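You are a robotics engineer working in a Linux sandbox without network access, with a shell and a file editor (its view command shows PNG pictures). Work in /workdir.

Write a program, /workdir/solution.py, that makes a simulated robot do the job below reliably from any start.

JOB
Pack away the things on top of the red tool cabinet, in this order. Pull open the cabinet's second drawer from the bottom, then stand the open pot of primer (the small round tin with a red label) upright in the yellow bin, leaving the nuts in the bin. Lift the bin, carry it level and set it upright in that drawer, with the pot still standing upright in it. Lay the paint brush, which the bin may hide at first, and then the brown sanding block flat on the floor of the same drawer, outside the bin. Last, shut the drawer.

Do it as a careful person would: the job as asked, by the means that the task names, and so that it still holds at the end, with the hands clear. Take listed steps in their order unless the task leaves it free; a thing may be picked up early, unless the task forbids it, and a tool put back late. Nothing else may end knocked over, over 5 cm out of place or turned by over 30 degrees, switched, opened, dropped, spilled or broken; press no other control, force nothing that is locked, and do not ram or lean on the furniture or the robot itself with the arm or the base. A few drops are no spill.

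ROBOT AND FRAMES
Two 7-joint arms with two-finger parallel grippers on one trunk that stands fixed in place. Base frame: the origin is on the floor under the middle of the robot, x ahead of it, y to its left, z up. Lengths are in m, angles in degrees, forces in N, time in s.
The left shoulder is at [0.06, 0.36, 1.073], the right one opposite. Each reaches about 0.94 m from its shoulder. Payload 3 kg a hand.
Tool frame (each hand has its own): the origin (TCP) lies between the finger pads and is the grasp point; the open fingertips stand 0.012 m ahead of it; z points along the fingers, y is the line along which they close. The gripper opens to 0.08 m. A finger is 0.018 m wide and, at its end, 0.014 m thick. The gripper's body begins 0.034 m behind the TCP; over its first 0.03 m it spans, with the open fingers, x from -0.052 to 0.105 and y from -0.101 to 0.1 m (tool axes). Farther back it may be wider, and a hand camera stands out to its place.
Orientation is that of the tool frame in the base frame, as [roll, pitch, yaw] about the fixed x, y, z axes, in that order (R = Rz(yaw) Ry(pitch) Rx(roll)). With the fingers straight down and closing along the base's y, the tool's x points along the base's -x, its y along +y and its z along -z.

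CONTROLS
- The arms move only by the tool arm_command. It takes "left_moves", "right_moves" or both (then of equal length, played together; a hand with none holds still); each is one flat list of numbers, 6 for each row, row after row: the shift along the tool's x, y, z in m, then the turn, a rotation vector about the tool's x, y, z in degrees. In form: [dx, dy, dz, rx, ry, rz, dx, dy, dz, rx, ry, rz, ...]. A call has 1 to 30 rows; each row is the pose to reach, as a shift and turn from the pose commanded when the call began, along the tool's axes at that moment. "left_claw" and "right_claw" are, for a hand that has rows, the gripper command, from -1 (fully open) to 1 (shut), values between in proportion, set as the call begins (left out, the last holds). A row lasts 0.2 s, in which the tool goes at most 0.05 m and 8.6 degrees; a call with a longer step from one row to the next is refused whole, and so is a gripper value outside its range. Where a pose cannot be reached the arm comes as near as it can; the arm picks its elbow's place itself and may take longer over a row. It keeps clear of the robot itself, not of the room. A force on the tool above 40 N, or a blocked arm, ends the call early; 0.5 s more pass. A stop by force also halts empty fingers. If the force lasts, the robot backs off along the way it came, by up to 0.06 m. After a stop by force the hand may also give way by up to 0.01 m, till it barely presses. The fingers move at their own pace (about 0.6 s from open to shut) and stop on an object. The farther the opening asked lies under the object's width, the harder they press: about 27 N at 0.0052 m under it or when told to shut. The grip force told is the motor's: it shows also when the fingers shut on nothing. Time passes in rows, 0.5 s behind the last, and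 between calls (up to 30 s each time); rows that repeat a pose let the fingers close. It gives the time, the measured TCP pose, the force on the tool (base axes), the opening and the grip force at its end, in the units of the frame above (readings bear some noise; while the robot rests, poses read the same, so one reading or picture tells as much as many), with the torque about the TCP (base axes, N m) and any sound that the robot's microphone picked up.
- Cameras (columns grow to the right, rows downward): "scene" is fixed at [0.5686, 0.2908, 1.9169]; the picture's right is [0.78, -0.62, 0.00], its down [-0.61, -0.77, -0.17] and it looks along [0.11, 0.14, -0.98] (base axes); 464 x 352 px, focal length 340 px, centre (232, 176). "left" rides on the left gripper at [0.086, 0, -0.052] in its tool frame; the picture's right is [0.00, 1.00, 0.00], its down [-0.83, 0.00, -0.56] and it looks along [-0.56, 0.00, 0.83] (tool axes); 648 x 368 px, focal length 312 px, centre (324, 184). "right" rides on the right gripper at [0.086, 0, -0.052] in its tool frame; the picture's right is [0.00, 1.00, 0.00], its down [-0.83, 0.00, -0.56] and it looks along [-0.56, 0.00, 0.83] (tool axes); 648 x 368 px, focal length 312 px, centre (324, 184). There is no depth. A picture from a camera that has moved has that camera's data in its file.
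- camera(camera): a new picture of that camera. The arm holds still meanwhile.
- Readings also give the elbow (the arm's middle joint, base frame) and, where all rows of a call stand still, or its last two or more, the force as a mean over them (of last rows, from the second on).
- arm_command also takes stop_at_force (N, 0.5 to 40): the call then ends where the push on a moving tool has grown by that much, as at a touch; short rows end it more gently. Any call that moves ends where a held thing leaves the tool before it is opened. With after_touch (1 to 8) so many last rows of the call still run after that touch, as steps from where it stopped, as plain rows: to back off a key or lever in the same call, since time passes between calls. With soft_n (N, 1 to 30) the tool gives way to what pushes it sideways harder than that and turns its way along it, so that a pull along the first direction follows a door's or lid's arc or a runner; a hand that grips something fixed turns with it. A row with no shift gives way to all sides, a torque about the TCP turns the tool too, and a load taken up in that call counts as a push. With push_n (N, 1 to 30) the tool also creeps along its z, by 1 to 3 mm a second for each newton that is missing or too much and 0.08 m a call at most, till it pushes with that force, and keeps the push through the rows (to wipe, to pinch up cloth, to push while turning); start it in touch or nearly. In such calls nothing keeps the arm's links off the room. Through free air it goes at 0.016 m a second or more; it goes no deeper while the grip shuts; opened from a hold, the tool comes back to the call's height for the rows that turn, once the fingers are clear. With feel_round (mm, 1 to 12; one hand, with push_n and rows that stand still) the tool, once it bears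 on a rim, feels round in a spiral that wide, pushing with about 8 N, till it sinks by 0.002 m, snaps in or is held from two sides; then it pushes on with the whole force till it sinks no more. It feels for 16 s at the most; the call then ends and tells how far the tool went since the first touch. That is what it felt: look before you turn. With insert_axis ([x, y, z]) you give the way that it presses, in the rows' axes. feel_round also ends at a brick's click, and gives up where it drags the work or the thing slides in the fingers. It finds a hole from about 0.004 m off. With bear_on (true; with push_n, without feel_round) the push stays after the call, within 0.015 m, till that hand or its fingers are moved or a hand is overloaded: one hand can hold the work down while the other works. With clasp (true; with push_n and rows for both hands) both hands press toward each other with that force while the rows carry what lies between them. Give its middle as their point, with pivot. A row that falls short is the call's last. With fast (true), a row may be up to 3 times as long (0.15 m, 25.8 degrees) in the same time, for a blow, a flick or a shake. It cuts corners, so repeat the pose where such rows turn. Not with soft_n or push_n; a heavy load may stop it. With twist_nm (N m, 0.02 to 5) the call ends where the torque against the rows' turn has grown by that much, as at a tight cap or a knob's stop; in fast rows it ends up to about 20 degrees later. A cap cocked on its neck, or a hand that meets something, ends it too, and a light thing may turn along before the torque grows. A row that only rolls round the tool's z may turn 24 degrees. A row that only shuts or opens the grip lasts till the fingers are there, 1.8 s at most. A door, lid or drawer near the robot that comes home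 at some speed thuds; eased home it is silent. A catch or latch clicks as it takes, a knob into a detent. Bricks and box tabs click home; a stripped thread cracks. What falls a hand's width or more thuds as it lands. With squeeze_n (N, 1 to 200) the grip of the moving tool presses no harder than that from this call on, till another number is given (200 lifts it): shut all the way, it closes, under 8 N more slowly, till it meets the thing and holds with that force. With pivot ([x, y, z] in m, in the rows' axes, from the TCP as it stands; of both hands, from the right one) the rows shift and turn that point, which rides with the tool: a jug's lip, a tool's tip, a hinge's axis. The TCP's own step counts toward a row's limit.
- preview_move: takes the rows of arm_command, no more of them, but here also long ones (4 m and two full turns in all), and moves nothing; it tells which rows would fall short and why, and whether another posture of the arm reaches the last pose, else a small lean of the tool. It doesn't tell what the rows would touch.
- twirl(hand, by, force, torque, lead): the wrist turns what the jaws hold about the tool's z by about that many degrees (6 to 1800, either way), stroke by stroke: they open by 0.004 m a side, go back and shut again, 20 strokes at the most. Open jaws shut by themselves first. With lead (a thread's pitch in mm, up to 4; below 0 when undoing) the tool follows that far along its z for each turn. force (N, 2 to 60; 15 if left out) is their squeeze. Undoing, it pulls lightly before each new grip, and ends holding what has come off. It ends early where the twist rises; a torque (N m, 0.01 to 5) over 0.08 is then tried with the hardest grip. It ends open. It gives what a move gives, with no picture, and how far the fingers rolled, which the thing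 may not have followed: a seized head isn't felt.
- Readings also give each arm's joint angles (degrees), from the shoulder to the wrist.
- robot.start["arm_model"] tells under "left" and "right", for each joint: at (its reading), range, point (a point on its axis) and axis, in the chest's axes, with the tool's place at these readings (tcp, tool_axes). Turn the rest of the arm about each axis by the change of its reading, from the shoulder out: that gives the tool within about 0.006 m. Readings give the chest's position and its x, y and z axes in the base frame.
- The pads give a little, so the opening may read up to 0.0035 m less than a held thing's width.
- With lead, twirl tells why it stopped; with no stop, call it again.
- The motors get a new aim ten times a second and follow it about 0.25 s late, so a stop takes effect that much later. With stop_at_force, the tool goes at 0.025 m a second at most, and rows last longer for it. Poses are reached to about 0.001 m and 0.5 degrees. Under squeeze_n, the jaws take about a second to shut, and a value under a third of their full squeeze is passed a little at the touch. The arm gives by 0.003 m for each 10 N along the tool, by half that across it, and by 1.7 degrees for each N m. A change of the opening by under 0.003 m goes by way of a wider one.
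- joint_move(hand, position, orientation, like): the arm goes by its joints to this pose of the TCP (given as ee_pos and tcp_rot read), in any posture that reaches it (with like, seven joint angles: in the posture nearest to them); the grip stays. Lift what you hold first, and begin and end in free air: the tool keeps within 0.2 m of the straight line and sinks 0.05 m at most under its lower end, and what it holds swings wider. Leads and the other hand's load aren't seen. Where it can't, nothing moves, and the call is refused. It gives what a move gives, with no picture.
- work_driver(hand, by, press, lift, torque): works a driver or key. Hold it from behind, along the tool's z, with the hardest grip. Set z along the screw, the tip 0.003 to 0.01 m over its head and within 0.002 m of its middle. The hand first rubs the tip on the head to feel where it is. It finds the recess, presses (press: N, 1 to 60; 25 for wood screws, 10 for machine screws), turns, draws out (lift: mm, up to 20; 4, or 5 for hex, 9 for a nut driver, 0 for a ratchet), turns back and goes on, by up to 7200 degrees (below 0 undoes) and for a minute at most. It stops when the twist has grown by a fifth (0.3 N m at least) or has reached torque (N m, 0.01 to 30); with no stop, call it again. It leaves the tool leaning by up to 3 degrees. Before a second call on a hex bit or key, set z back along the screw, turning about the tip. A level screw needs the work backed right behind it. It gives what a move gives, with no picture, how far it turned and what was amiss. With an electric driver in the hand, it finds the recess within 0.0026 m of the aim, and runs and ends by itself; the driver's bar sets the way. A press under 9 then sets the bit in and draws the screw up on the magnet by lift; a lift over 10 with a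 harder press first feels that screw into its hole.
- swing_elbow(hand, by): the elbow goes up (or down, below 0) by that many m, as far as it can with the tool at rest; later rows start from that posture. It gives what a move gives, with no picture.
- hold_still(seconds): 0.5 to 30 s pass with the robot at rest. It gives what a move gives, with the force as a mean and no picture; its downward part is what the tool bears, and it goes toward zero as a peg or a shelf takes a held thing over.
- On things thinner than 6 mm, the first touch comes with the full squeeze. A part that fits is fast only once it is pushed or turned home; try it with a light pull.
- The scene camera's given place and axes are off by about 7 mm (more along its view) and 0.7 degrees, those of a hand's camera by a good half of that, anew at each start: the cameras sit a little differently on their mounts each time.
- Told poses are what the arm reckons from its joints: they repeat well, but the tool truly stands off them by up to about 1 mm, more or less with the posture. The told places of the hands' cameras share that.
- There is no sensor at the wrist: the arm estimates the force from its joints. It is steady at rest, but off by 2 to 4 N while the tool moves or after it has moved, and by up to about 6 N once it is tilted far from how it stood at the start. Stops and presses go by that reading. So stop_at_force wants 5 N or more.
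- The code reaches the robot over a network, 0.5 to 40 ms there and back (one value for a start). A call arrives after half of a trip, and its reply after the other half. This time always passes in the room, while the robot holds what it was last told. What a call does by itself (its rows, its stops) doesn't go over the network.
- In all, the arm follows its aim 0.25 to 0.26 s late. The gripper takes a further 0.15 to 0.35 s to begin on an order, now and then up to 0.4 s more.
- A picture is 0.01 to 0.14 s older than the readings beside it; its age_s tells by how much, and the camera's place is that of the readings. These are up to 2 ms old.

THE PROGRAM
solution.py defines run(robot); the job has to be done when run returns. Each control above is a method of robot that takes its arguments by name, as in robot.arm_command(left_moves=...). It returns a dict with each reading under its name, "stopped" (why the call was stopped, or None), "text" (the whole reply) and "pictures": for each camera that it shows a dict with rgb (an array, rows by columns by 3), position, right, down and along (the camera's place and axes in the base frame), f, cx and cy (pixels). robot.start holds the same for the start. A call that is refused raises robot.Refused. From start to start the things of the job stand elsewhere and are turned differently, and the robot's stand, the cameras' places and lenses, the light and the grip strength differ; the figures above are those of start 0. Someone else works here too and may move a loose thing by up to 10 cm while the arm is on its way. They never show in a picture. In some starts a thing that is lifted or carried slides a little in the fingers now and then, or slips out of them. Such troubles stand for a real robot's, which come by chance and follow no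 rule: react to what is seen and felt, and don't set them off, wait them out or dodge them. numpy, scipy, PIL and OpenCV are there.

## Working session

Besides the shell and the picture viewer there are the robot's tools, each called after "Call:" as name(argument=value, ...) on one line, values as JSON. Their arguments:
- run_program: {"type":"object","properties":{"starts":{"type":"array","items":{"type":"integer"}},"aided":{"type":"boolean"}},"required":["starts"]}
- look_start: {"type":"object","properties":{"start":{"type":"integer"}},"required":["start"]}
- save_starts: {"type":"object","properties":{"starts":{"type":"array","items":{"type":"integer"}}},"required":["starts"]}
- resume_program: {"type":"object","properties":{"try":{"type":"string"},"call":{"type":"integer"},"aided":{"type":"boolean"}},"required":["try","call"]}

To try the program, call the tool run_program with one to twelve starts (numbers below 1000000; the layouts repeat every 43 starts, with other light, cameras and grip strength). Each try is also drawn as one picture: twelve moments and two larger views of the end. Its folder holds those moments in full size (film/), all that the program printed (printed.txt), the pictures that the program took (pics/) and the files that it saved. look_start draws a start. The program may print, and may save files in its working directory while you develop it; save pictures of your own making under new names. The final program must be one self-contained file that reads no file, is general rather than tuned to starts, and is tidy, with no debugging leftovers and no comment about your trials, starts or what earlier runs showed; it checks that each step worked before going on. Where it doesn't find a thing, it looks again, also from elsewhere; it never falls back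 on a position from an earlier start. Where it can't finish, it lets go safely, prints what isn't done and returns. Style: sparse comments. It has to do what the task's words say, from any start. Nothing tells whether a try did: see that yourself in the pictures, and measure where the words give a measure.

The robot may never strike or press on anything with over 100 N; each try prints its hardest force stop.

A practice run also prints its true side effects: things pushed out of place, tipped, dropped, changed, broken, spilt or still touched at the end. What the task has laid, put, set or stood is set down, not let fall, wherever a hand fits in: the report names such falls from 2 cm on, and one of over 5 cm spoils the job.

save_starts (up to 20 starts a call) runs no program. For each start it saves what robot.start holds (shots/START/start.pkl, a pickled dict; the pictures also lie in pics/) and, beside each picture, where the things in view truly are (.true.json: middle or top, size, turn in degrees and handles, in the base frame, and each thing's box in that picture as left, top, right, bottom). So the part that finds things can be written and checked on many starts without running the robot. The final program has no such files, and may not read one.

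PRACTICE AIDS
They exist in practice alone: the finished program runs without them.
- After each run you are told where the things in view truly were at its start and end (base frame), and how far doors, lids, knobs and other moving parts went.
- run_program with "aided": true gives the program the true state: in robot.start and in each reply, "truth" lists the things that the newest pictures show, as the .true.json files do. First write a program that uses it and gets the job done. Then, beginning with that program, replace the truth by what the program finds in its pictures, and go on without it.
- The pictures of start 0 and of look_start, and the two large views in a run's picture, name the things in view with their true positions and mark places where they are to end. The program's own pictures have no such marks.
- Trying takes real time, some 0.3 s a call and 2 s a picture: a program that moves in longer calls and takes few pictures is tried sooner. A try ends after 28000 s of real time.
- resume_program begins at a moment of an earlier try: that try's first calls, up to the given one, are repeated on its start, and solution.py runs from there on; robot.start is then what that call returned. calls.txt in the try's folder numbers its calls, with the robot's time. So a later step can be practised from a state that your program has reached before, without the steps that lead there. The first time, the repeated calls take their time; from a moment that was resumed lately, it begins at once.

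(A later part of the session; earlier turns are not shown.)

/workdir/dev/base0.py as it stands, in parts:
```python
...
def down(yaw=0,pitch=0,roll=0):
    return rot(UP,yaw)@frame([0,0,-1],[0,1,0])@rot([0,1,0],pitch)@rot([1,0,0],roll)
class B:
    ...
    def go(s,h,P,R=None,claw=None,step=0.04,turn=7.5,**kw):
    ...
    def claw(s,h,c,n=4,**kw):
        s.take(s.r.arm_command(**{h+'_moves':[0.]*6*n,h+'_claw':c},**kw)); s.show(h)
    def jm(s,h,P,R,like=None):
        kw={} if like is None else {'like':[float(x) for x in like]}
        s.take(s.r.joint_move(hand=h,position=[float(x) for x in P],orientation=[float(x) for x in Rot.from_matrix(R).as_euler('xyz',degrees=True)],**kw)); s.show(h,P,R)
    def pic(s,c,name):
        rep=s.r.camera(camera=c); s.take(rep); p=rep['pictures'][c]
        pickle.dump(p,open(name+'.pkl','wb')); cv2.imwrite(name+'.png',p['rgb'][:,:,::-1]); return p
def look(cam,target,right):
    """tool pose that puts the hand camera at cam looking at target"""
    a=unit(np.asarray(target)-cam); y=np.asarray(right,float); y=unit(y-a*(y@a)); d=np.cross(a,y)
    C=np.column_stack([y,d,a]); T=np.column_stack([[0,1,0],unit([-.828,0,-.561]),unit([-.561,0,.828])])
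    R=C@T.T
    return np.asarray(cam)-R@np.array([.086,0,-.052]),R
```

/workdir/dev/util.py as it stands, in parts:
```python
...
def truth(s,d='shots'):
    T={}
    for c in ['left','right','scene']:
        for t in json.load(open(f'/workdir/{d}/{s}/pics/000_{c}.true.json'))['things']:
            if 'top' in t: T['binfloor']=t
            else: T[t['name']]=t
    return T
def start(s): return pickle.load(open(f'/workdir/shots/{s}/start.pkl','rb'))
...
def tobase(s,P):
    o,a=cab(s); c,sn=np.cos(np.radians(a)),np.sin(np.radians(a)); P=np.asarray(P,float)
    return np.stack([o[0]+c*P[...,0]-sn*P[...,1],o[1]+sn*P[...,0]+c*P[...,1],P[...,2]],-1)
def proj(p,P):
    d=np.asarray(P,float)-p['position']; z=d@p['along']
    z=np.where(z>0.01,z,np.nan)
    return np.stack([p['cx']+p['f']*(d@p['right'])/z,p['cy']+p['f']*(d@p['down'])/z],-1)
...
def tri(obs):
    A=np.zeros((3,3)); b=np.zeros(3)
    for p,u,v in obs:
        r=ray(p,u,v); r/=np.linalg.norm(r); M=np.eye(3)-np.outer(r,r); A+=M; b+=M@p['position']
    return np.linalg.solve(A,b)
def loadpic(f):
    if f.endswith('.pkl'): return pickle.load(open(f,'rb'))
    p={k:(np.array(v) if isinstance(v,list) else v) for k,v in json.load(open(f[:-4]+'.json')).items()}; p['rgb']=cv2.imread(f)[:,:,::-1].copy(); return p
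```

View /workdir/dev/v.png

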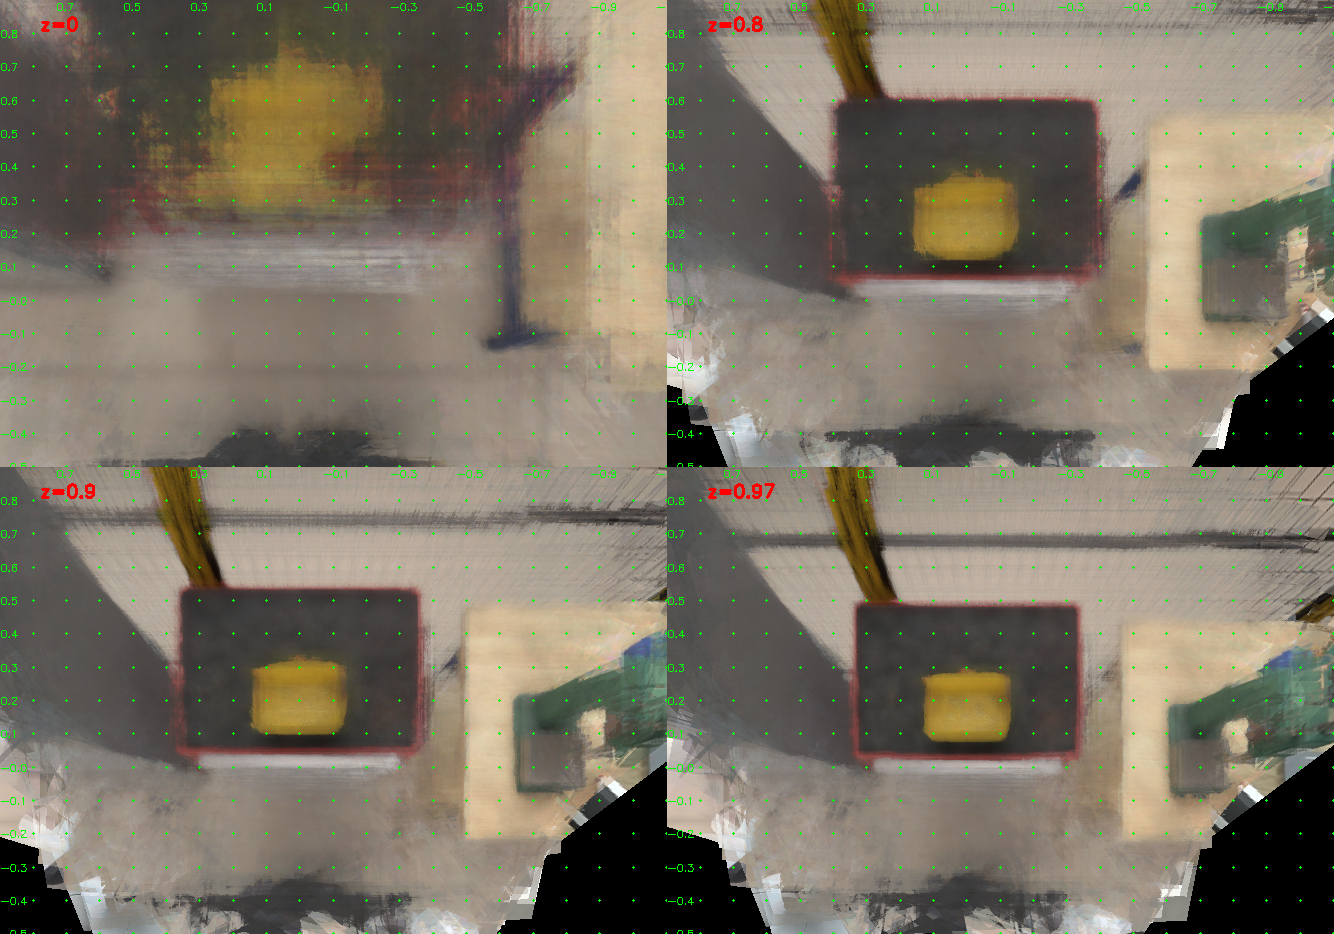

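```bash
cd /workdir/dev; cat > ov.py <<'E'
from util import *
import itertools,sys
def box(im,p,f,lo,hi,col,k):
    C=np.array(list(itertools.product(*zip(lo,hi))))
    for i in range(8):
        for j in range(i):
            if bin(i^j).count('1')==1:
                uv=proj(p,f(np.linspace(C[i],C[j],30)))*k; uv=uv[np.isfinite(uv[:,0])&(abs(uv).max(1)<5000)]
                if len(uv)>1: cv2.polylines(im,[(uv*16-8).astype(np.int32)],False,col,1,cv2.LINE_AA,4)
ROOM=[((0.03,-.34,.1),(.49,.34,.97)),((-.215,-2,.84),(.51,-.505,.88)),((0.04,.55,0),(.55,1.3,1.9)),((-.08,-.87,.88),(.26,-.65,1.3))]
ROB=[((-.2,-.46,.70),(.16,.46,.74))]
def draw(p,s,k=2,room=ROOM):
    im=cv2.resize(p['rgb'][:,:,::-1],None,fx=k,fy=k,interpolation=cv2.INTER_CUBIC)
    for lo,hi in room: box(im,p,lambda P:tobase(s,P),lo,hi,(0,255,0),k)
    for lo,hi in ROB: box(im,p,lambda P:P,lo,hi,(255,255,0),k)
    return im
if __name__=='__main__':
    a=[draw(start(s)['pictures']['scene'],s,1.75) for s in (33,34,14,26)]
    cv2.imwrite('v.png',np.vstack([np.hstack(a[:2]),np.hstack(a[2:])]))
E
python3 ov.py
```

```text
(no output)
```

View /workdir/dev/v.png

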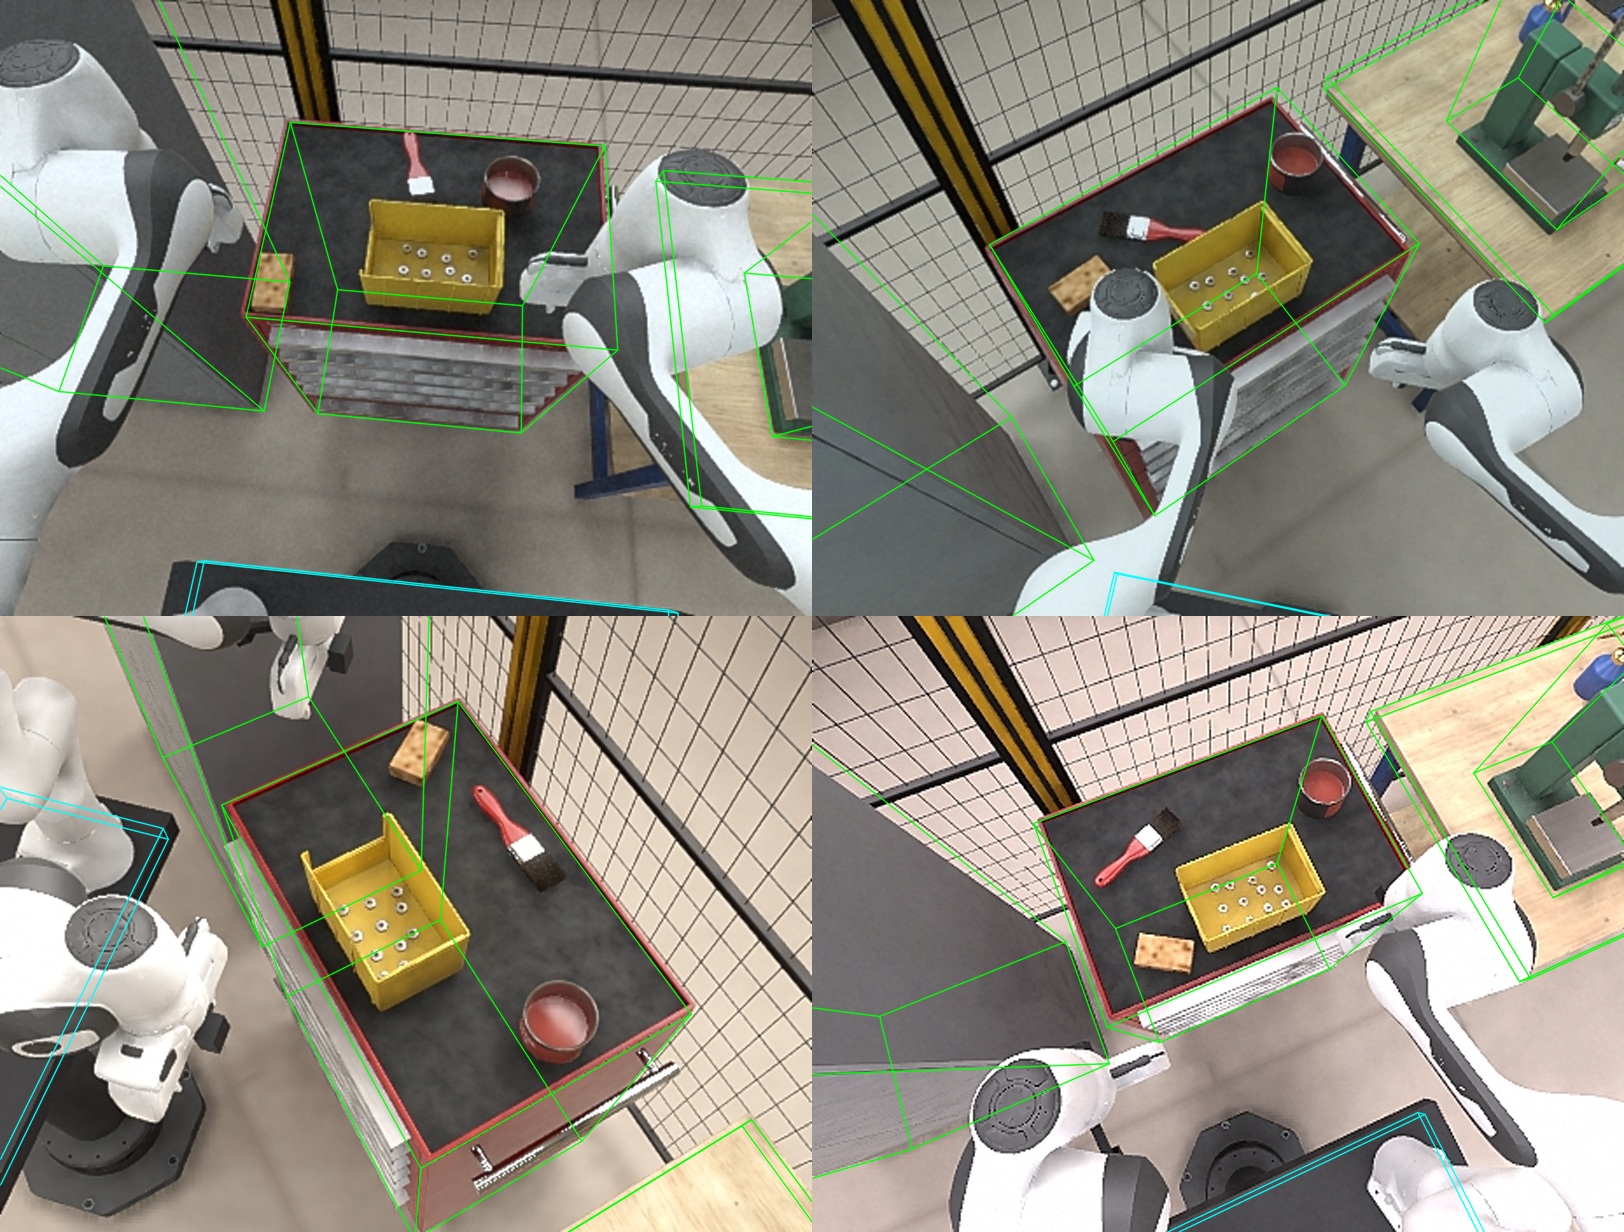

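```bash
cd /workdir/dev; cat > reach.py <<'E'
from util import *
for s in range(43):
    T=truth(s); o=f'{s:2d} '
    for k in ['primer pot','nut bin','paint brush','sanding block']:
        c=np.array(T[k]['centre'][:2]); d=[np.hypot(*(c-[.06,y])) for y in (.36,-.36)]
        o+='%s L%.2f R%.2f '%(k.split()[-1],*d)
        if k in('paint brush','sanding block'):
            r=c-[.06,.36 if d[0]<d[1] else -.36]; a=(T[k]['yaw']-np.degrees(np.arctan2(r[1],r[0]))+180)%360-180
            o+='rel %4.0f '%a
        o+='| '
    print(o)
P={n:loadpic(f'../runs/005_start4/{n}.pkl') for n in 'a_pot b_pot c_bin d_bin e_front f_front h_rob'.split()}
k=1.2
for nm,f,e in [('fb',(1180,1079),(348,1055)),('ft',(1180,1107),(347,1074)),('bt',(1181,1131),(349,1093)),('gap',(1141,1138),(329,1095)),('4fb',(1183,1238),(341,1121)),('4ft',(1183,1287),(339,1142))]:
    print(nm,tri([(P['f_front'],(f[0]-778)/k,(f[1]-884)/k),(P['e_front'],e[0]/k,(e[1]-884)/k)]).round(4))
E
python3 reach.py; python3 -c "
import cv2,numpy as np
a=cv2.imread('../runs/005_start4/c_bin.png')[80:360,300:648]; b=cv2.imread('../runs/005_start4/h_rob.png')[88:368,300:648]
cv2.imwrite('v.png',cv2.resize(np.hstack([a,b]),None,fx=2.3,fy=2.3,interpolation=cv2.INTER_CUBIC))"
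```

```text
 0 pot L0.89 R1.17 | bin L0.58 R0.95 | brush L0.79 R1.24 rel  -67 | block L0.56 R1.09 rel  152 | 
 1 pot L0.87 R1.11 | bin L0.62 R0.92 | brush L0.75 R1.17 rel  -44 | block L0.51 R0.97 rel   38 | 
 2 pot L1.08 R0.63 | bin L0.93 R0.65 | brush L1.01 R0.91 rel   50 | block L0.87 R0.79 rel  -73 | 
 3 pot L0.82 R1.15 | bin L0.64 R1.09 | brush L0.86 R1.32 rel -128 | block L0.73 R1.27 rel   77 | 
 4 pot L0.87 R0.70 | bin L0.72 R0.77 | brush L0.90 R0.98 rel -143 | block L0.61 R0.89 rel  -21 | 
 5 pot L0.99 R0.91 | bin L0.68 R0.83 | brush L0.90 R0.98 rel   20 | block L0.73 R1.02 rel   18 | 
 6 pot L0.85 R0.69 | bin L0.75 R0.84 | brush L0.89 R1.11 rel  -91 | block L0.77 R1.05 rel   68 | 
 7 pot L0.88 R0.86 | bin L0.66 R0.91 | brush L0.89 R1.11 rel  126 | block L0.73 R1.11 rel  -61 | 
 8 pot L1.07 R0.82 | bin L0.76 R0.65 | brush L0.95 R0.87 rel   39 | block L0.70 R0.86 rel  111 | 
 9 pot L0.79 R0.77 | bin L0.66 R0.89 | brush L0.92 R1.11 rel -111 | block L0.64 R1.07 rel  -36 | 
10 pot L0.89 R0.79 | bin L0.70 R0.81 | brush L0.92 R1.04 rel  -91 | block L0.67 R0.98 rel -127 | 
11 pot L0.89 R0.61 | bin L0.77 R0.72 | brush L0.99 R0.80 rel  -14 | block L0.75 R0.89 rel  128 | 
12 pot L0.99 R0.71 | bin L0.77 R0.72 | brush L0.86 R0.98 rel -104 | block L0.64 R0.84 rel   49 | 
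13 pot L0.71 R0.87 | bin L0.58 R0.93 | brush L0.75 R1.11 rel  109 | block L0.57 R1.10 rel   63 | 
14 pot L0.92 R1.04 | bin L0.63 R0.87 | brush L0.78 R1.14 rel  -51 | block L0.63 R1.11 rel -122 | 
15 pot L0.92 R1.12 | bin L0.62 R0.92 | brush L0.76 R1.16 rel  133 | block L0.60 R1.13 rel  137 | 
16 pot L0.86 R0.83 | bin L0.65 R0.76 | brush L0.83 R0.91 rel -162 | block L0.76 R0.98 rel  -87 | 
17 pot L0.73 R0.78 | bin L0.66 R0.89 | brush L0.93 R1.07 rel  132 | block L0.76 R1.14 rel  107 | 
18 pot L1.08 R0.63 | bin L0.86 R0.66 | brush L1.07 R0.87 rel -117 | block L0.70 R0.73 rel   15 | 
19 pot L0.83 R0.95 | bin L0.62 R0.99 | brush L0.79 R1.16 rel  124 | block L0.63 R1.14 rel -156 | 
20 pot L0.78 R0.71 | bin L0.68 R0.83 | brush L0.91 R0.98 rel  -72 | block L0.72 R1.03 rel -170 | 
21 pot L0.86 R0.69 | bin L0.75 R0.84 | brush L0.92 R1.09 rel  -66 | block L0.77 R1.03 rel -141 | 
22 pot L0.77 R1.10 | bin L0.60 R1.11 | brush L0.83 R1.32 rel  -31 | block L0.70 R1.31 rel    7 | 
23 pot L1.22 R0.87 | bin L0.94 R0.66 | brush L1.00 R0.92 rel   63 | block L0.74 R0.75 rel   26 | 
24 pot L0.98 R0.81 | bin L0.72 R0.77 | brush L0.87 R0.99 rel  -34 | block L0.61 R0.90 rel -103 | 
25 pot L0.93 R0.87 | bin L0.62 R0.82 | brush L0.89 R1.04 rel  108 | block L0.76 R1.06 rel   34 | 
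26 pot L1.17 R0.81 | bin L0.89 R0.66 | brush L0.95 R0.89 rel  -87 | block L0.74 R0.68 rel   32 | 
27 pot L1.08 R0.68 | bin L0.93 R0.68 | brush L1.10 R0.92 rel  100 | block L0.73 R0.75 rel  166 | 
28 pot L0.79 R0.82 | bin L0.60 R0.89 | brush L0.90 R1.09 rel  105 | block L0.65 R1.12 rel -157 | 
29 pot L0.99 R0.74 | bin L0.84 R0.80 | brush L0.89 R0.97 rel   26 | block L0.74 R0.93 rel  160 | 
30 pot L0.83 R0.91 | bin L0.66 R0.89 | brush L0.82 R1.07 rel   66 | block L0.76 R1.15 rel -113 | 
31 pot L0.96 R0.60 | bin L0.83 R0.68 | brush L1.06 R0.84 rel -136 | block L0.77 R0.84 rel   85 | 
32 pot L1.15 R0.73 | bin L0.93 R0.65 | brush L1.21 R0.90 rel  131 | block L0.86 R0.79 rel  100 | 
33 pot L0.95 R0.88 | bin L0.72 R0.77 | brush L0.91 R0.98 rel -148 | block L0.60 R0.92 rel -175 | 
34 pot L0.91 R1.09 | bin L0.62 R0.92 | brush L0.73 R1.12 rel   82 | block L0.62 R1.12 rel  -61 | 
35 pot L0.98 R0.82 | bin L0.74 R0.78 | brush L0.83 R1.02 rel   96 | block L0.72 R0.96 rel -129 | 
36 pot L0.71 R0.71 | bin L0.66 R0.89 | brush L0.88 R1.03 rel  139 | block L0.78 R1.13 rel  152 | 
37 pot L1.06 R0.88 | bin L0.81 R0.72 | brush L0.98 R0.91 rel  -17 | block L0.80 R0.94 rel  -49 | 
38 pot L0.90 R0.78 | bin L0.82 R0.86 | brush L0.90 R1.09 rel   80 | block L0.76 R0.99 rel -179 | 
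39 pot L0.74 R0.66 | bin L0.68 R0.83 | brush L0.87 R0.97 rel   91 | block L0.80 R1.12 rel -168 | 
40 pot L0.90 R0.66 | bin L0.80 R0.76 | brush L1.01 R0.92 rel   95 | block L0.71 R0.86 rel -117 | 
41 pot L1.07 R0.87 | bin L0.77 R0.72 | brush L0.87 R1.00 rel  -69 | block L0.72 R0.90 rel -167 | 
42 pot L0.92 R0.77 | bin L0.72 R0.77 | brush L0.87 R1.02 rel  -55 | block L0.66 R0.89 rel   90 | 
fb [ 0.553  -0.2386  0.5337]
ft [ 0.5685 -0.2392  0.5464]
bt [ 0.5876 -0.238   0.5562]
gap [ 0.5872 -0.2623  0.5606]
4fb [ 0.5541 -0.2382  0.6267]
4ft [ 0.555  -0.2383  0.65  ]
```

View /workdir/dev/v.png

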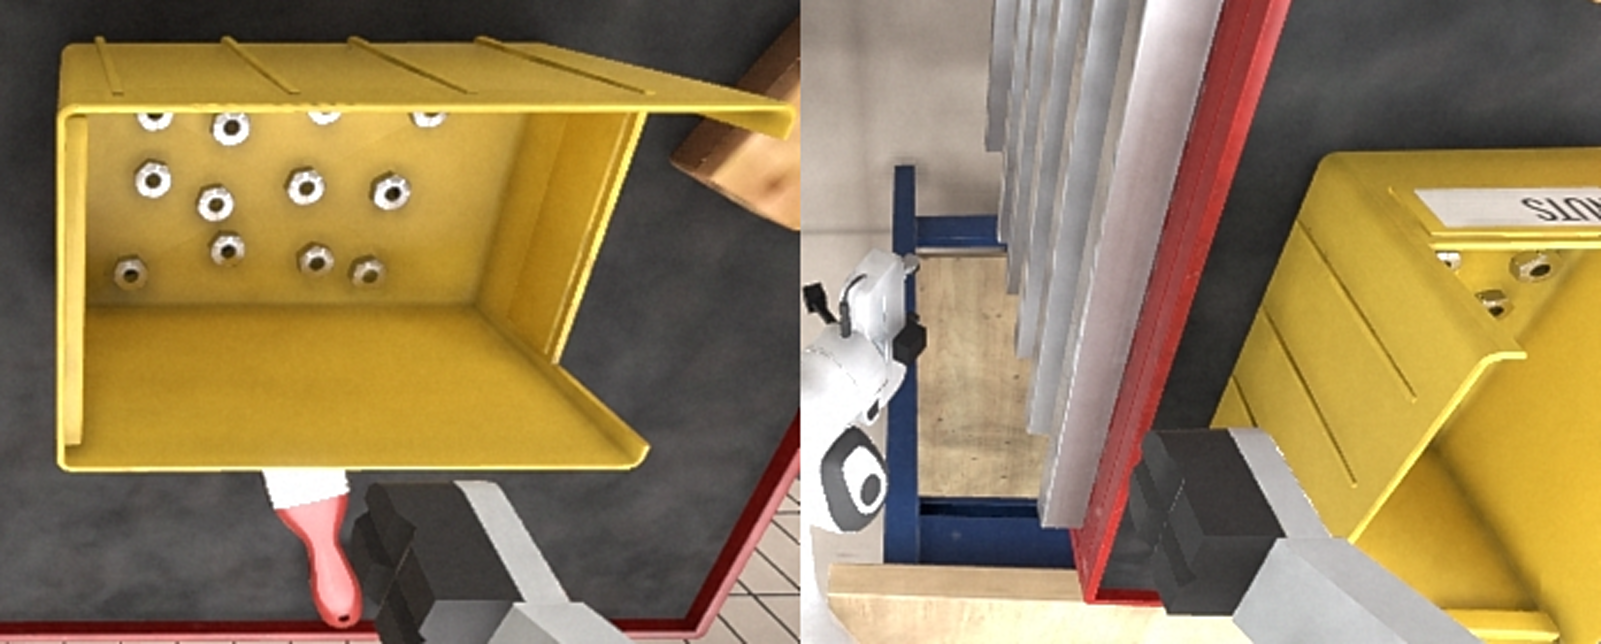

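```bash
cd /workdir/dev; cat > p0_head.py <<'E'
"""Packs the things on the red tool cabinet into its second drawer from the bottom."""
import itertools

import cv2
import numpy as np
from scipy.optimize import least_squares, minimize
from scipy.spatial.transform import Rotation

UP = np.array([0.0, 0.0, 1.0])
SIDES = ("left", "right")


# ---------------------------------------------------------------- geometry

def unit(v):
    v = np.asarray(v, float)
    return v / np.linalg.norm(v, axis=-1, keepdims=True)


def pose(p=(0, 0, 0), R=None):
    T = np.eye(4)
    T[:3, 3] = p
    if R is not None:
        T[:3, :3] = R
    return T


def shift(x=0.0, y=0.0, z=0.0):
    return pose((x, y, z))


def turn(axis, degrees):
    i, j = {"x": (1, 2), "y": (2, 0), "z": (0, 1)}[axis]
    c, s = np.cos(np.radians(degrees)), np.sin(np.radians(degrees))
    T = np.eye(4)
    T[i, i], T[i, j], T[j, i], T[j, j] = c, -s, s, c
    return T


def flat(x, y, z, yaw):
    return shift(x, y, z) @ turn("z", yaw)


def inv(T):
    return pose(-T[:3, :3].T @ T[:3, 3], T[:3, :3].T)


def apply(T, points):
    return np.asarray(points, float) @ T[:3, :3].T + T[:3, 3]


def yaw_of(T):
    return np.degrees(np.arctan2(T[1, 0], T[0, 0]))


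def wrap(degrees):
    return (degrees + 180.0) % 360.0 - 180.0


def gap(A, B):
    """Distance and angle between two poses."""
    cos = (np.trace(A[:3, :3].T @ B[:3, :3]) - 1) / 2
    return np.linalg.norm(A[:3, 3] - B[:3, 3]), np.degrees(np.arccos(np.clip(cos, -1, 1)))


def between(A, B, step=0.03, angle=6.0):
    """Poses on the straight way from A (left out) to B."""
    d, a = gap(A, B)
    n = int(max(1, np.ceil(d / step), np.ceil(a / angle)))
    w = Rotation.from_matrix(A[:3, :3].T @ B[:3, :3]).as_rotvec()
    return [pose(A[:3, 3] + (B[:3, 3] - A[:3, 3]) * k / n,
                 A[:3, :3] @ Rotation.from_rotvec(w * k / n).as_matrix()) for k in range(1, n + 1)]


def through(poses, step=0.03, angle=6.0):
    return [poses[0]] + [T for A, B in zip(poses, poses[1:]) for T in between(A, B, step, angle)]


def balls(radius, *corners, counts):
    """A grid of balls (x, y, z, r) between two corners."""
    axes = [np.linspace(a, b, n) for a, b, n in zip(*corners, counts)]
    return np.array([(*p, radius) for p in itertools.product(*axes)])


def moved(T, body):
    return np.column_stack([apply(T, body[:, :3]), body[:, 3]])


DOWN = turn("y", 180)

E
cat > p1_kin.py <<'E'

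# ---------------------------------------------------------------- the arms

LINKS = [(0, 0, 0), (0, 0, -1), (0, .316, 1), (.0825, 0, 1), (-.0825, .384, -1), (0, 0, 1), (.088, 0, 1)]
SIGN = np.array([1, 1, 1, -1, 1, -1, 1])
ZERO = np.array([0, 0, 0, 0, 0, 180, 45])
TOOL = shift(z=0.207) @ turn("z", 135)
MIRROR = np.diag([1.0, -1.0, 1.0, 1.0])
LINK_BALLS = [
    [(0, -.075, 0, .062), (0, -.03, 0, .064), (0, 0, -.11, .065), (0, 0, -.17, .065)],
    [(0, 0, .03, .064), (0, 0, .075, .062), (0, -.06, .025, .06), (0, -.12, 0, .06), (0, -.175, 0, .06)],
    [(0, 0, -.09, .062), (.03, .02, -.05, .06), (.082, .06, 0, .058), (.082, .025, 0, .058)],
    [(0, 0, .025, .058), (0, 0, .06, .058), (-.082, .1, 0, .06), (-.045, .055, .015, .06)],
    [(0, 0, -.22, .06), (0, .04, -.18, .052), (0, .075, -.135, .036), (0, .085, -.095, .036),
     (0, .09, -.055, .04), (0, .082, 0, .052), (0, .035, 0, .052)],
    [(0, 0, -.005, .054), (.045, .02, 0, .052), (.088, .038, 0, .052), (.088, -.012, 0, .05)],
    [(0, 0, .075, .047), (.035, .035, .082, .028), (.052, .052, .085, .022)]]
HAND_BALLS = np.vstack([
    balls(.021, (0, -.081, -.055), (0, .081, -.055), counts=(1, 9, 1)),
    balls(.032, (0, -.072, -.088), (0, .072, -.088), counts=(1, 5, 1)),
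    balls(.018, (.086, -.012, -.054), (.086, .012, -.054), counts=(1, 2, 1)),
    [(.1, 0, -.075, .026), (.06, 0, -.085, .022)]])


def finger_balls(opening):
    y = opening / 2
    return np.array([(0, s * (y + dy), z, r) for s in (-1, 1)
                     for dy, z, r in ((.007, .003, .009), (.009, -.01, .011), (.014, -.026, .013))])


class Kinematics:
    """One arm, for batches of joint angles in degrees. The left arm mirrors the right one."""

    def __init__(self, side, start):
        model = start["arm_model"][side]
        self.flip = MIRROR if side == "left" else np.eye(4)
        self.shoulder = np.add(start["chest position"], model["point"][0])
        self.low, self.high = np.transpose(model["range"])

    def frames(self, q):
        angles = np.radians(np.atleast_2d(q) * SIGN + ZERO)
        c, s = np.cos(angles)[..., None], np.sin(angles)[..., None]
        F = np.zeros((len(angles), 8, 4, 4))
        F[:, :, 3, 3] = 1
        x, y, z = self.flip[:3, :3]
        p = self.shoulder
        for i, (a, d, twist) in enumerate(LINKS):
            if twist:
                y, z = twist * z, -twist * y
            p = p + a * x + d * z
            x, y = c[:, i] * x + s[:, i] * y, c[:, i] * y - s[:, i] * x
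            F[:, i, :3, 0], F[:, i, :3, 1], F[:, i, :3, 2], F[:, i, :3, 3] = x, y, z, p
        F[:, 7] = F[:, 6] @ TOOL @ self.flip
        return F

    def tool(self, q):
        return self.frames(q)[0, 7]

    def postures(self, T, count=48):
        """All postures that reach T, for a spread of angles of the last joint."""
        T = self.flip @ shift(*-self.shoulder) @ T @ self.flip @ inv(TOOL)
        q7 = np.radians(np.linspace(self.low[6] + 3, self.high[6] - 3, count) + ZERO[6])
        q7, branch = np.tile(q7, 2), np.repeat([1, -1], count)
        c, s = np.cos(q7)[:, None], np.sin(q7)[:, None]
        x6, z6 = c * T[:3, 0] - s * T[:3, 1], s * T[:3, 0] + c * T[:3, 1]
        y6 = -T[:3, 2]
        w = .088 * x6 - T[:3, 3]
        upper, fore = np.hypot(.316, .0825), np.hypot(.384, .0825)
        with np.errstate(invalid="ignore", divide="ignore"):
            inner = np.arccos((upper ** 2 + fore ** 2 - (w * w).sum(1)) / (2 * upper * fore))
            q4 = inner - np.pi - np.arctan2(.0825, .316) - np.arctan2(.0825, .384)
            across = .0825 - .0825 * np.cos(q4) - .316 * np.sin(q4)
            along = .0825 * np.sin(q4) - .316 * np.cos(q4) - .384
            wx, wy = (w * x6).sum(1), w @ y6
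            q6 = np.arctan2(wx, wy) + branch * np.arccos(along / np.hypot(wx, wy))
            q6 = (q6 + np.pi / 3) % (2 * np.pi) - np.pi / 3
            c, s = np.cos(q6)[:, None], np.sin(q6)[:, None]
            x5, z5, y5 = c * x6 - s * y6, s * x6 + c * y6, -z6
            q5 = -np.arctan2((w * y5).sum(1) / across, (w * x5).sum(1) / across)
        c, s = np.cos(q5)[:, None], np.sin(q5)[:, None]
        x4, z4 = c * x5 - s * y5, -s * x5 - c * y5
        c, s = np.cos(q4)[:, None], np.sin(q4)[:, None]
        x3, z3, y3 = c * x4 - s * z5, s * x4 + c * z5, -z4
        found = []
        for k in (1, -1):
            q1 = np.arctan2(k * z3[:, 1], k * z3[:, 0])
            q3 = np.arctan2(k * y3[:, 2], -k * x3[:, 2])
            found.append(np.column_stack([q1, k * np.arccos(np.clip(z3[:, 2], -1, 1)), q3, q4, q5, q6, q7]))
        q = (np.degrees(np.vstack(found)) - ZERO) * SIGN
        return q[self.slack(q) > 2]

    def slack(self, q):
        return np.minimum(q - self.low, self.high - q).min(-1)

    def jacobian(self, F):
        axes = F[:, :7, :3, 2] * (SIGN * self.flip[1, 1])[:, None]
        J = np.concatenate([np.cross(axes, F[:, 7:, :3, 3] - F[:, :7, :3, 3]), 0.3 * axes], 2)
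        return J.transpose(0, 2, 1)

    def settle(self, q, T, rounds=4):
        """Newton steps from the postures q to the pose T: postures, which of them arrived, self-motion."""
        for k in range(rounds + 1):
            F = self.frames(q)
            spin = np.cross(F[:, 7, :3, :3], T[:3, :3], axis=-2).sum(-1) / 2
            error = np.hstack([T[:3, 3] - F[:, 7, :3, 3], 0.3 * spin])
            if k == rounds:
                return q, np.linalg.norm(error, axis=1) < 4e-4
            J = self.jacobian(F)
            Jt = J.transpose(0, 2, 1)
            dq = np.degrees(Jt @ np.linalg.solve(J @ Jt + 2e-5 * np.eye(6), error[..., None]))[..., 0]
            q = q + dq / np.maximum(1, np.abs(dq).max(1, keepdims=True) / 20)

    def self_motion(self, q):
        return np.linalg.svd(self.jacobian(self.frames(q)))[2][:, -1]

    def body(self, q, extra):
        """Centres of the balls of the arm's links and of the balls `extra` that ride with the tool."""
        F = self.frames(q)
        parts = [np.array(b) for b in LINK_BALLS] + [extra]
        centres = [(F[:, i, :3, :3] @ b[:, :3].T + F[:, i, :3, 3:]) for i, b in enumerate(parts)]
        link = np.concatenate([np.full(len(b), i) for i, b in enumerate(parts)])
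        return np.concatenate(centres, 2).transpose(0, 2, 1), np.concatenate([b[:, 3] for b in parts]), link

E
cat > t1.py <<'E'
exec(open('p0_head.py').read()+open('p1_kin.py').read())
from util import *
import time
for side in SIDES:
    E=[]
    for s in range(60):
        st=start(s); k=Kinematics(side,st); q=np.array(st[side+'_joint angles'])
        T=pose(st[side+'_ee_pos'],Rotation.from_euler('xyz',st[side+'_tcp_rot'],degrees=True).as_matrix())
        E.append([*(k.tool(q)[:3,3]-T[:3,3]),gap(k.tool(q),T)[1],*k.shoulder])
    print(side,np.mean(E,0).round(4),np.std(E,0).round(4))
    t=time.time(); Q=k.postures(T); print(time.time()-t,len(Q),np.max([gap(k.tool(x),T) for x in Q],0), np.abs(Q-q).max(1).min())
    q2,ok=k.settle(Q,shift(.02,.02,.01)@T@turn('x',5)); print(ok.mean())
def drawarm(im,p,k,q,sc,op=.08):
    C,r,l=k.body(q,np.vstack([HAND_BALLS,finger_balls(op)]))
    for c,rr in zip(C[0],r):
        uv=proj(p,c); z=(c-p['position'])@p['along']
        if np.isfinite(uv[0]) and z>.05: cv2.circle(im,tuple((uv*sc).astype(int)),int(rr/z*p['f']*sc),(0,200,0),1,cv2.LINE_AA)
if __name__=='__main__':
  a=[]
  for s in (20,37,35,13):
    st=start(s); p=st['pictures']['scene']; im=cv2.resize(p['rgb'][:,:,::-1],None,fx=1.6,fy=1.6)
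    for side in SIDES: drawarm(im,p,Kinematics(side,st),np.array(st[side+'_joint angles']),1.6)
    a.append(im)
  cv2.imwrite('v.png',np.vstack([np.hstack(a[:2]),np.hstack(a[2:])]))
E
python3 t1.py
```

```text
left [ 0.000e+00 -0.000e+00  1.000e-04  8.500e-02  6.000e-02  3.600e-01
  1.073e+00] [0.0002 0.0004 0.0003 0.0356 0.0001 0.0001 0.0001]
0.0006601810455322266 35 [4.77524979e-16 1.20741827e-06] 1.1656211353653982
1.0
right [-0.000e+00 -1.000e-04  0.000e+00  8.310e-02  6.000e-02 -3.600e-01
  1.073e+00] [0.0003 0.0004 0.0004 0.0373 0.0001 0.0001 0.0001]
0.0005917549133300781 24 [7.30135199e-16 1.20741827e-06] 46.704868273121114
1.0
```

View /workdir/dev/v.png

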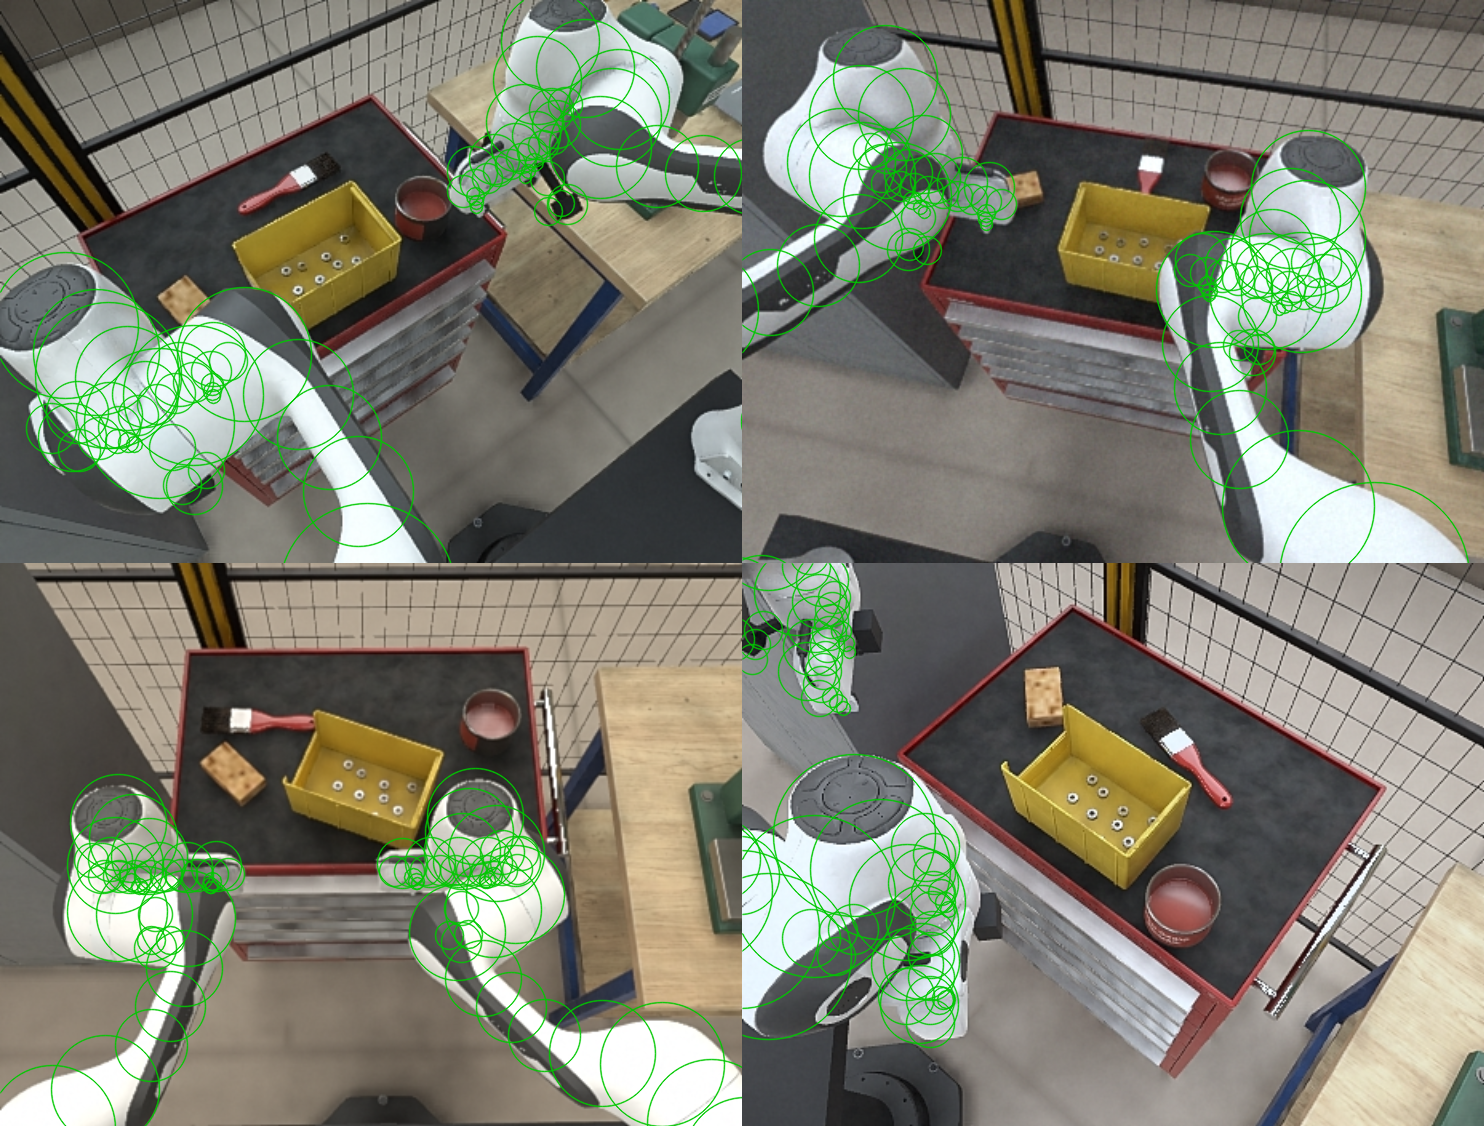

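```bash
cd /workdir; cat > dev/e2.py <<'E'
def jq(b,h,T,near=None):
    k=Kinematics(h,b.r.start); q0=np.array(b.last[h+'_joint angles']) if near is None else near
    Q=k.postures(T,200); q=Q[np.argmin(np.linalg.norm(Q-q0,axis=1))]
    print('want',q.round(1)); b.jm(h,T[:3,3],T[:3,:3],q)
def run(robot):
    b=B(robot)
    jq(b,'right',pose([0.40,-0.1,1.3],down(0)))
    p,R=look(np.array([0.40,0.17,1.35]),[0.40,-0.1,1.35],[-1,0,0]); jq(b,'left',pose(p,R)); b.pic('left','a')
    jq(b,'right',pose([0.40,-0.1,1.3],down(90))); b.pic('left','b')
    jq(b,'right',pose([0.40,-0.1,1.3],down(180)));b.pic('left','c')
    jq(b,'right',pose([0.40,-0.05,1.3],down(90))); b.claw('right',1); b.pic('left','d'); b.pic('right','e')
    jq(b,'right',pose([0.40,-0.05,1.31],down(90)))
    jq(b,'right',pose([0.40,-0.05,1.312],down(90)))
    k=Kinematics('right',robot.start); q=np.array(b.last['right_joint angles']); T=k.tool(q)
    for i in range(3):
        q,ok=k.settle(q[None]+15*k.self_motion(q[None])*np.sign(k.self_motion(q[None])[0,0]),T); q=q[0]
        print('want',q.round(1)); b.jm('right',T[:3,3],T[:3,:3],q)
    print(b.last['text'])
    for i in range(3): b.go('right',T[:3,3]+[0,0,.01*i])
E
cat dev/base0.py dev/p0_head.py dev/p1_kin.py dev/e2.py > solution.py
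```

```text
(no output)
```

Call:
run_program(starts=[4])

```text
start 4: the program crashed; ended at 1 s after 2 calls; force stops 0; side effects: none; picture: runs/006_start4/film.png
truly, at the start (base frame, m): fifth tool cabinet drawer middle [0.715, 0.05, 0.433], slid to 0.0 (shut 0.0, open 0.375); primer pot middle [0.737, -0.186, 0.997], turned -101.0 degrees; nut bin top [0.71, 0.05, 0.964], turned -180.0 degrees; nut bin middle [0.71, 0.05, 1.022], turned -180.0 degrees; paint brush middle [0.925, 0.095, 0.968], turned -160.0 degrees; sanding block middle [0.662, 0.294, 0.975], turned -27.0 degrees; nut middle [0.756, -0.028, 0.968], turned 41.0 degrees; nut middle [0.757, 0.099, 0.968], turned 51.0 degrees
truly, at the end (base frame, m): fifth tool cabinet drawer middle [0.715, 0.05, 0.433], slid to 0.0 (shut 0.0, open 0.375); primer pot middle [0.737, -0.186, 0.997], turned -101.0 degrees; nut bin top [0.71, 0.05, 0.964], turned -180.0 degrees; nut bin middle [0.71, 0.05, 1.022], turned -180.0 degrees; paint brush middle [0.925, 0.095, 0.968], turned -160.0 degrees; sanding block middle [0.662, 0.294, 0.975], turned -27.0 degrees; nut middle [0.757, 0.099, 0.968], turned 51.0 degrees
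truly, parts that move: fifth tool cabinet drawer slides from 0 (shut) to 375 (open) mm: 0 at the start, 0 to 0 on the way, 0 at the end
want [ 17.  -22.2  15.5 107.    5.8  94.4  31.9]
right 1.1 [ 0.3995 -0.0999  1.2999] err 0.0005 0.2 F [0.4, -0.6, 1.1] T [0.06, 0.0, 0.04] w 0.0802 0.0 q [15.2, -22.6, 16.9, 107.2, 6.3, 94.3, 31.5] None []
want [ 28.7 -29.2 -11.  153.3 123.7  93.   49.7]
Traceback (most recent call last):
  File "solution.py", line 268, in run
    p,R=look(np.array([0.40,0.17,1.35]),[0.40,-0.1,1.35],[-1,0,0]); jq(b,'left',pose(p,R)); b.pic('left','a')
                                                                    ~~^^^^^^^^^^^^^^^^^^^^
  File "solution.py", line 264, in jq
    print('want',q.round(1)); b.jm(h,T[:3,3],T[:3,:3],q)
                              ~~~~^^^^^^^^^^^^^^^^^^^^^^
  File "solution.py", line 38, in jm
    s.take(s.r.joint_move(hand=h,position=[float(x) for x in P],orientation=[float(x) for x in Rot.from_matrix(R).as_euler('xyz',degrees=True)],**kw)); s.show(h,P,R)
           ~~~~~~~~~~~~~~^^^^^^^^^^^^^^^^^^^^^^^^^^^^^^^^^^^^^^^^^^^^^^^^^^^^^^^^^^^^^^^^^^^^^^^^^^^^^^^^^^^^^^^^^^^^^^^^^^^^^^^^^^^^^^^^^^^^^^^^^^^^
Refused: it found no way there; nothing moved
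```

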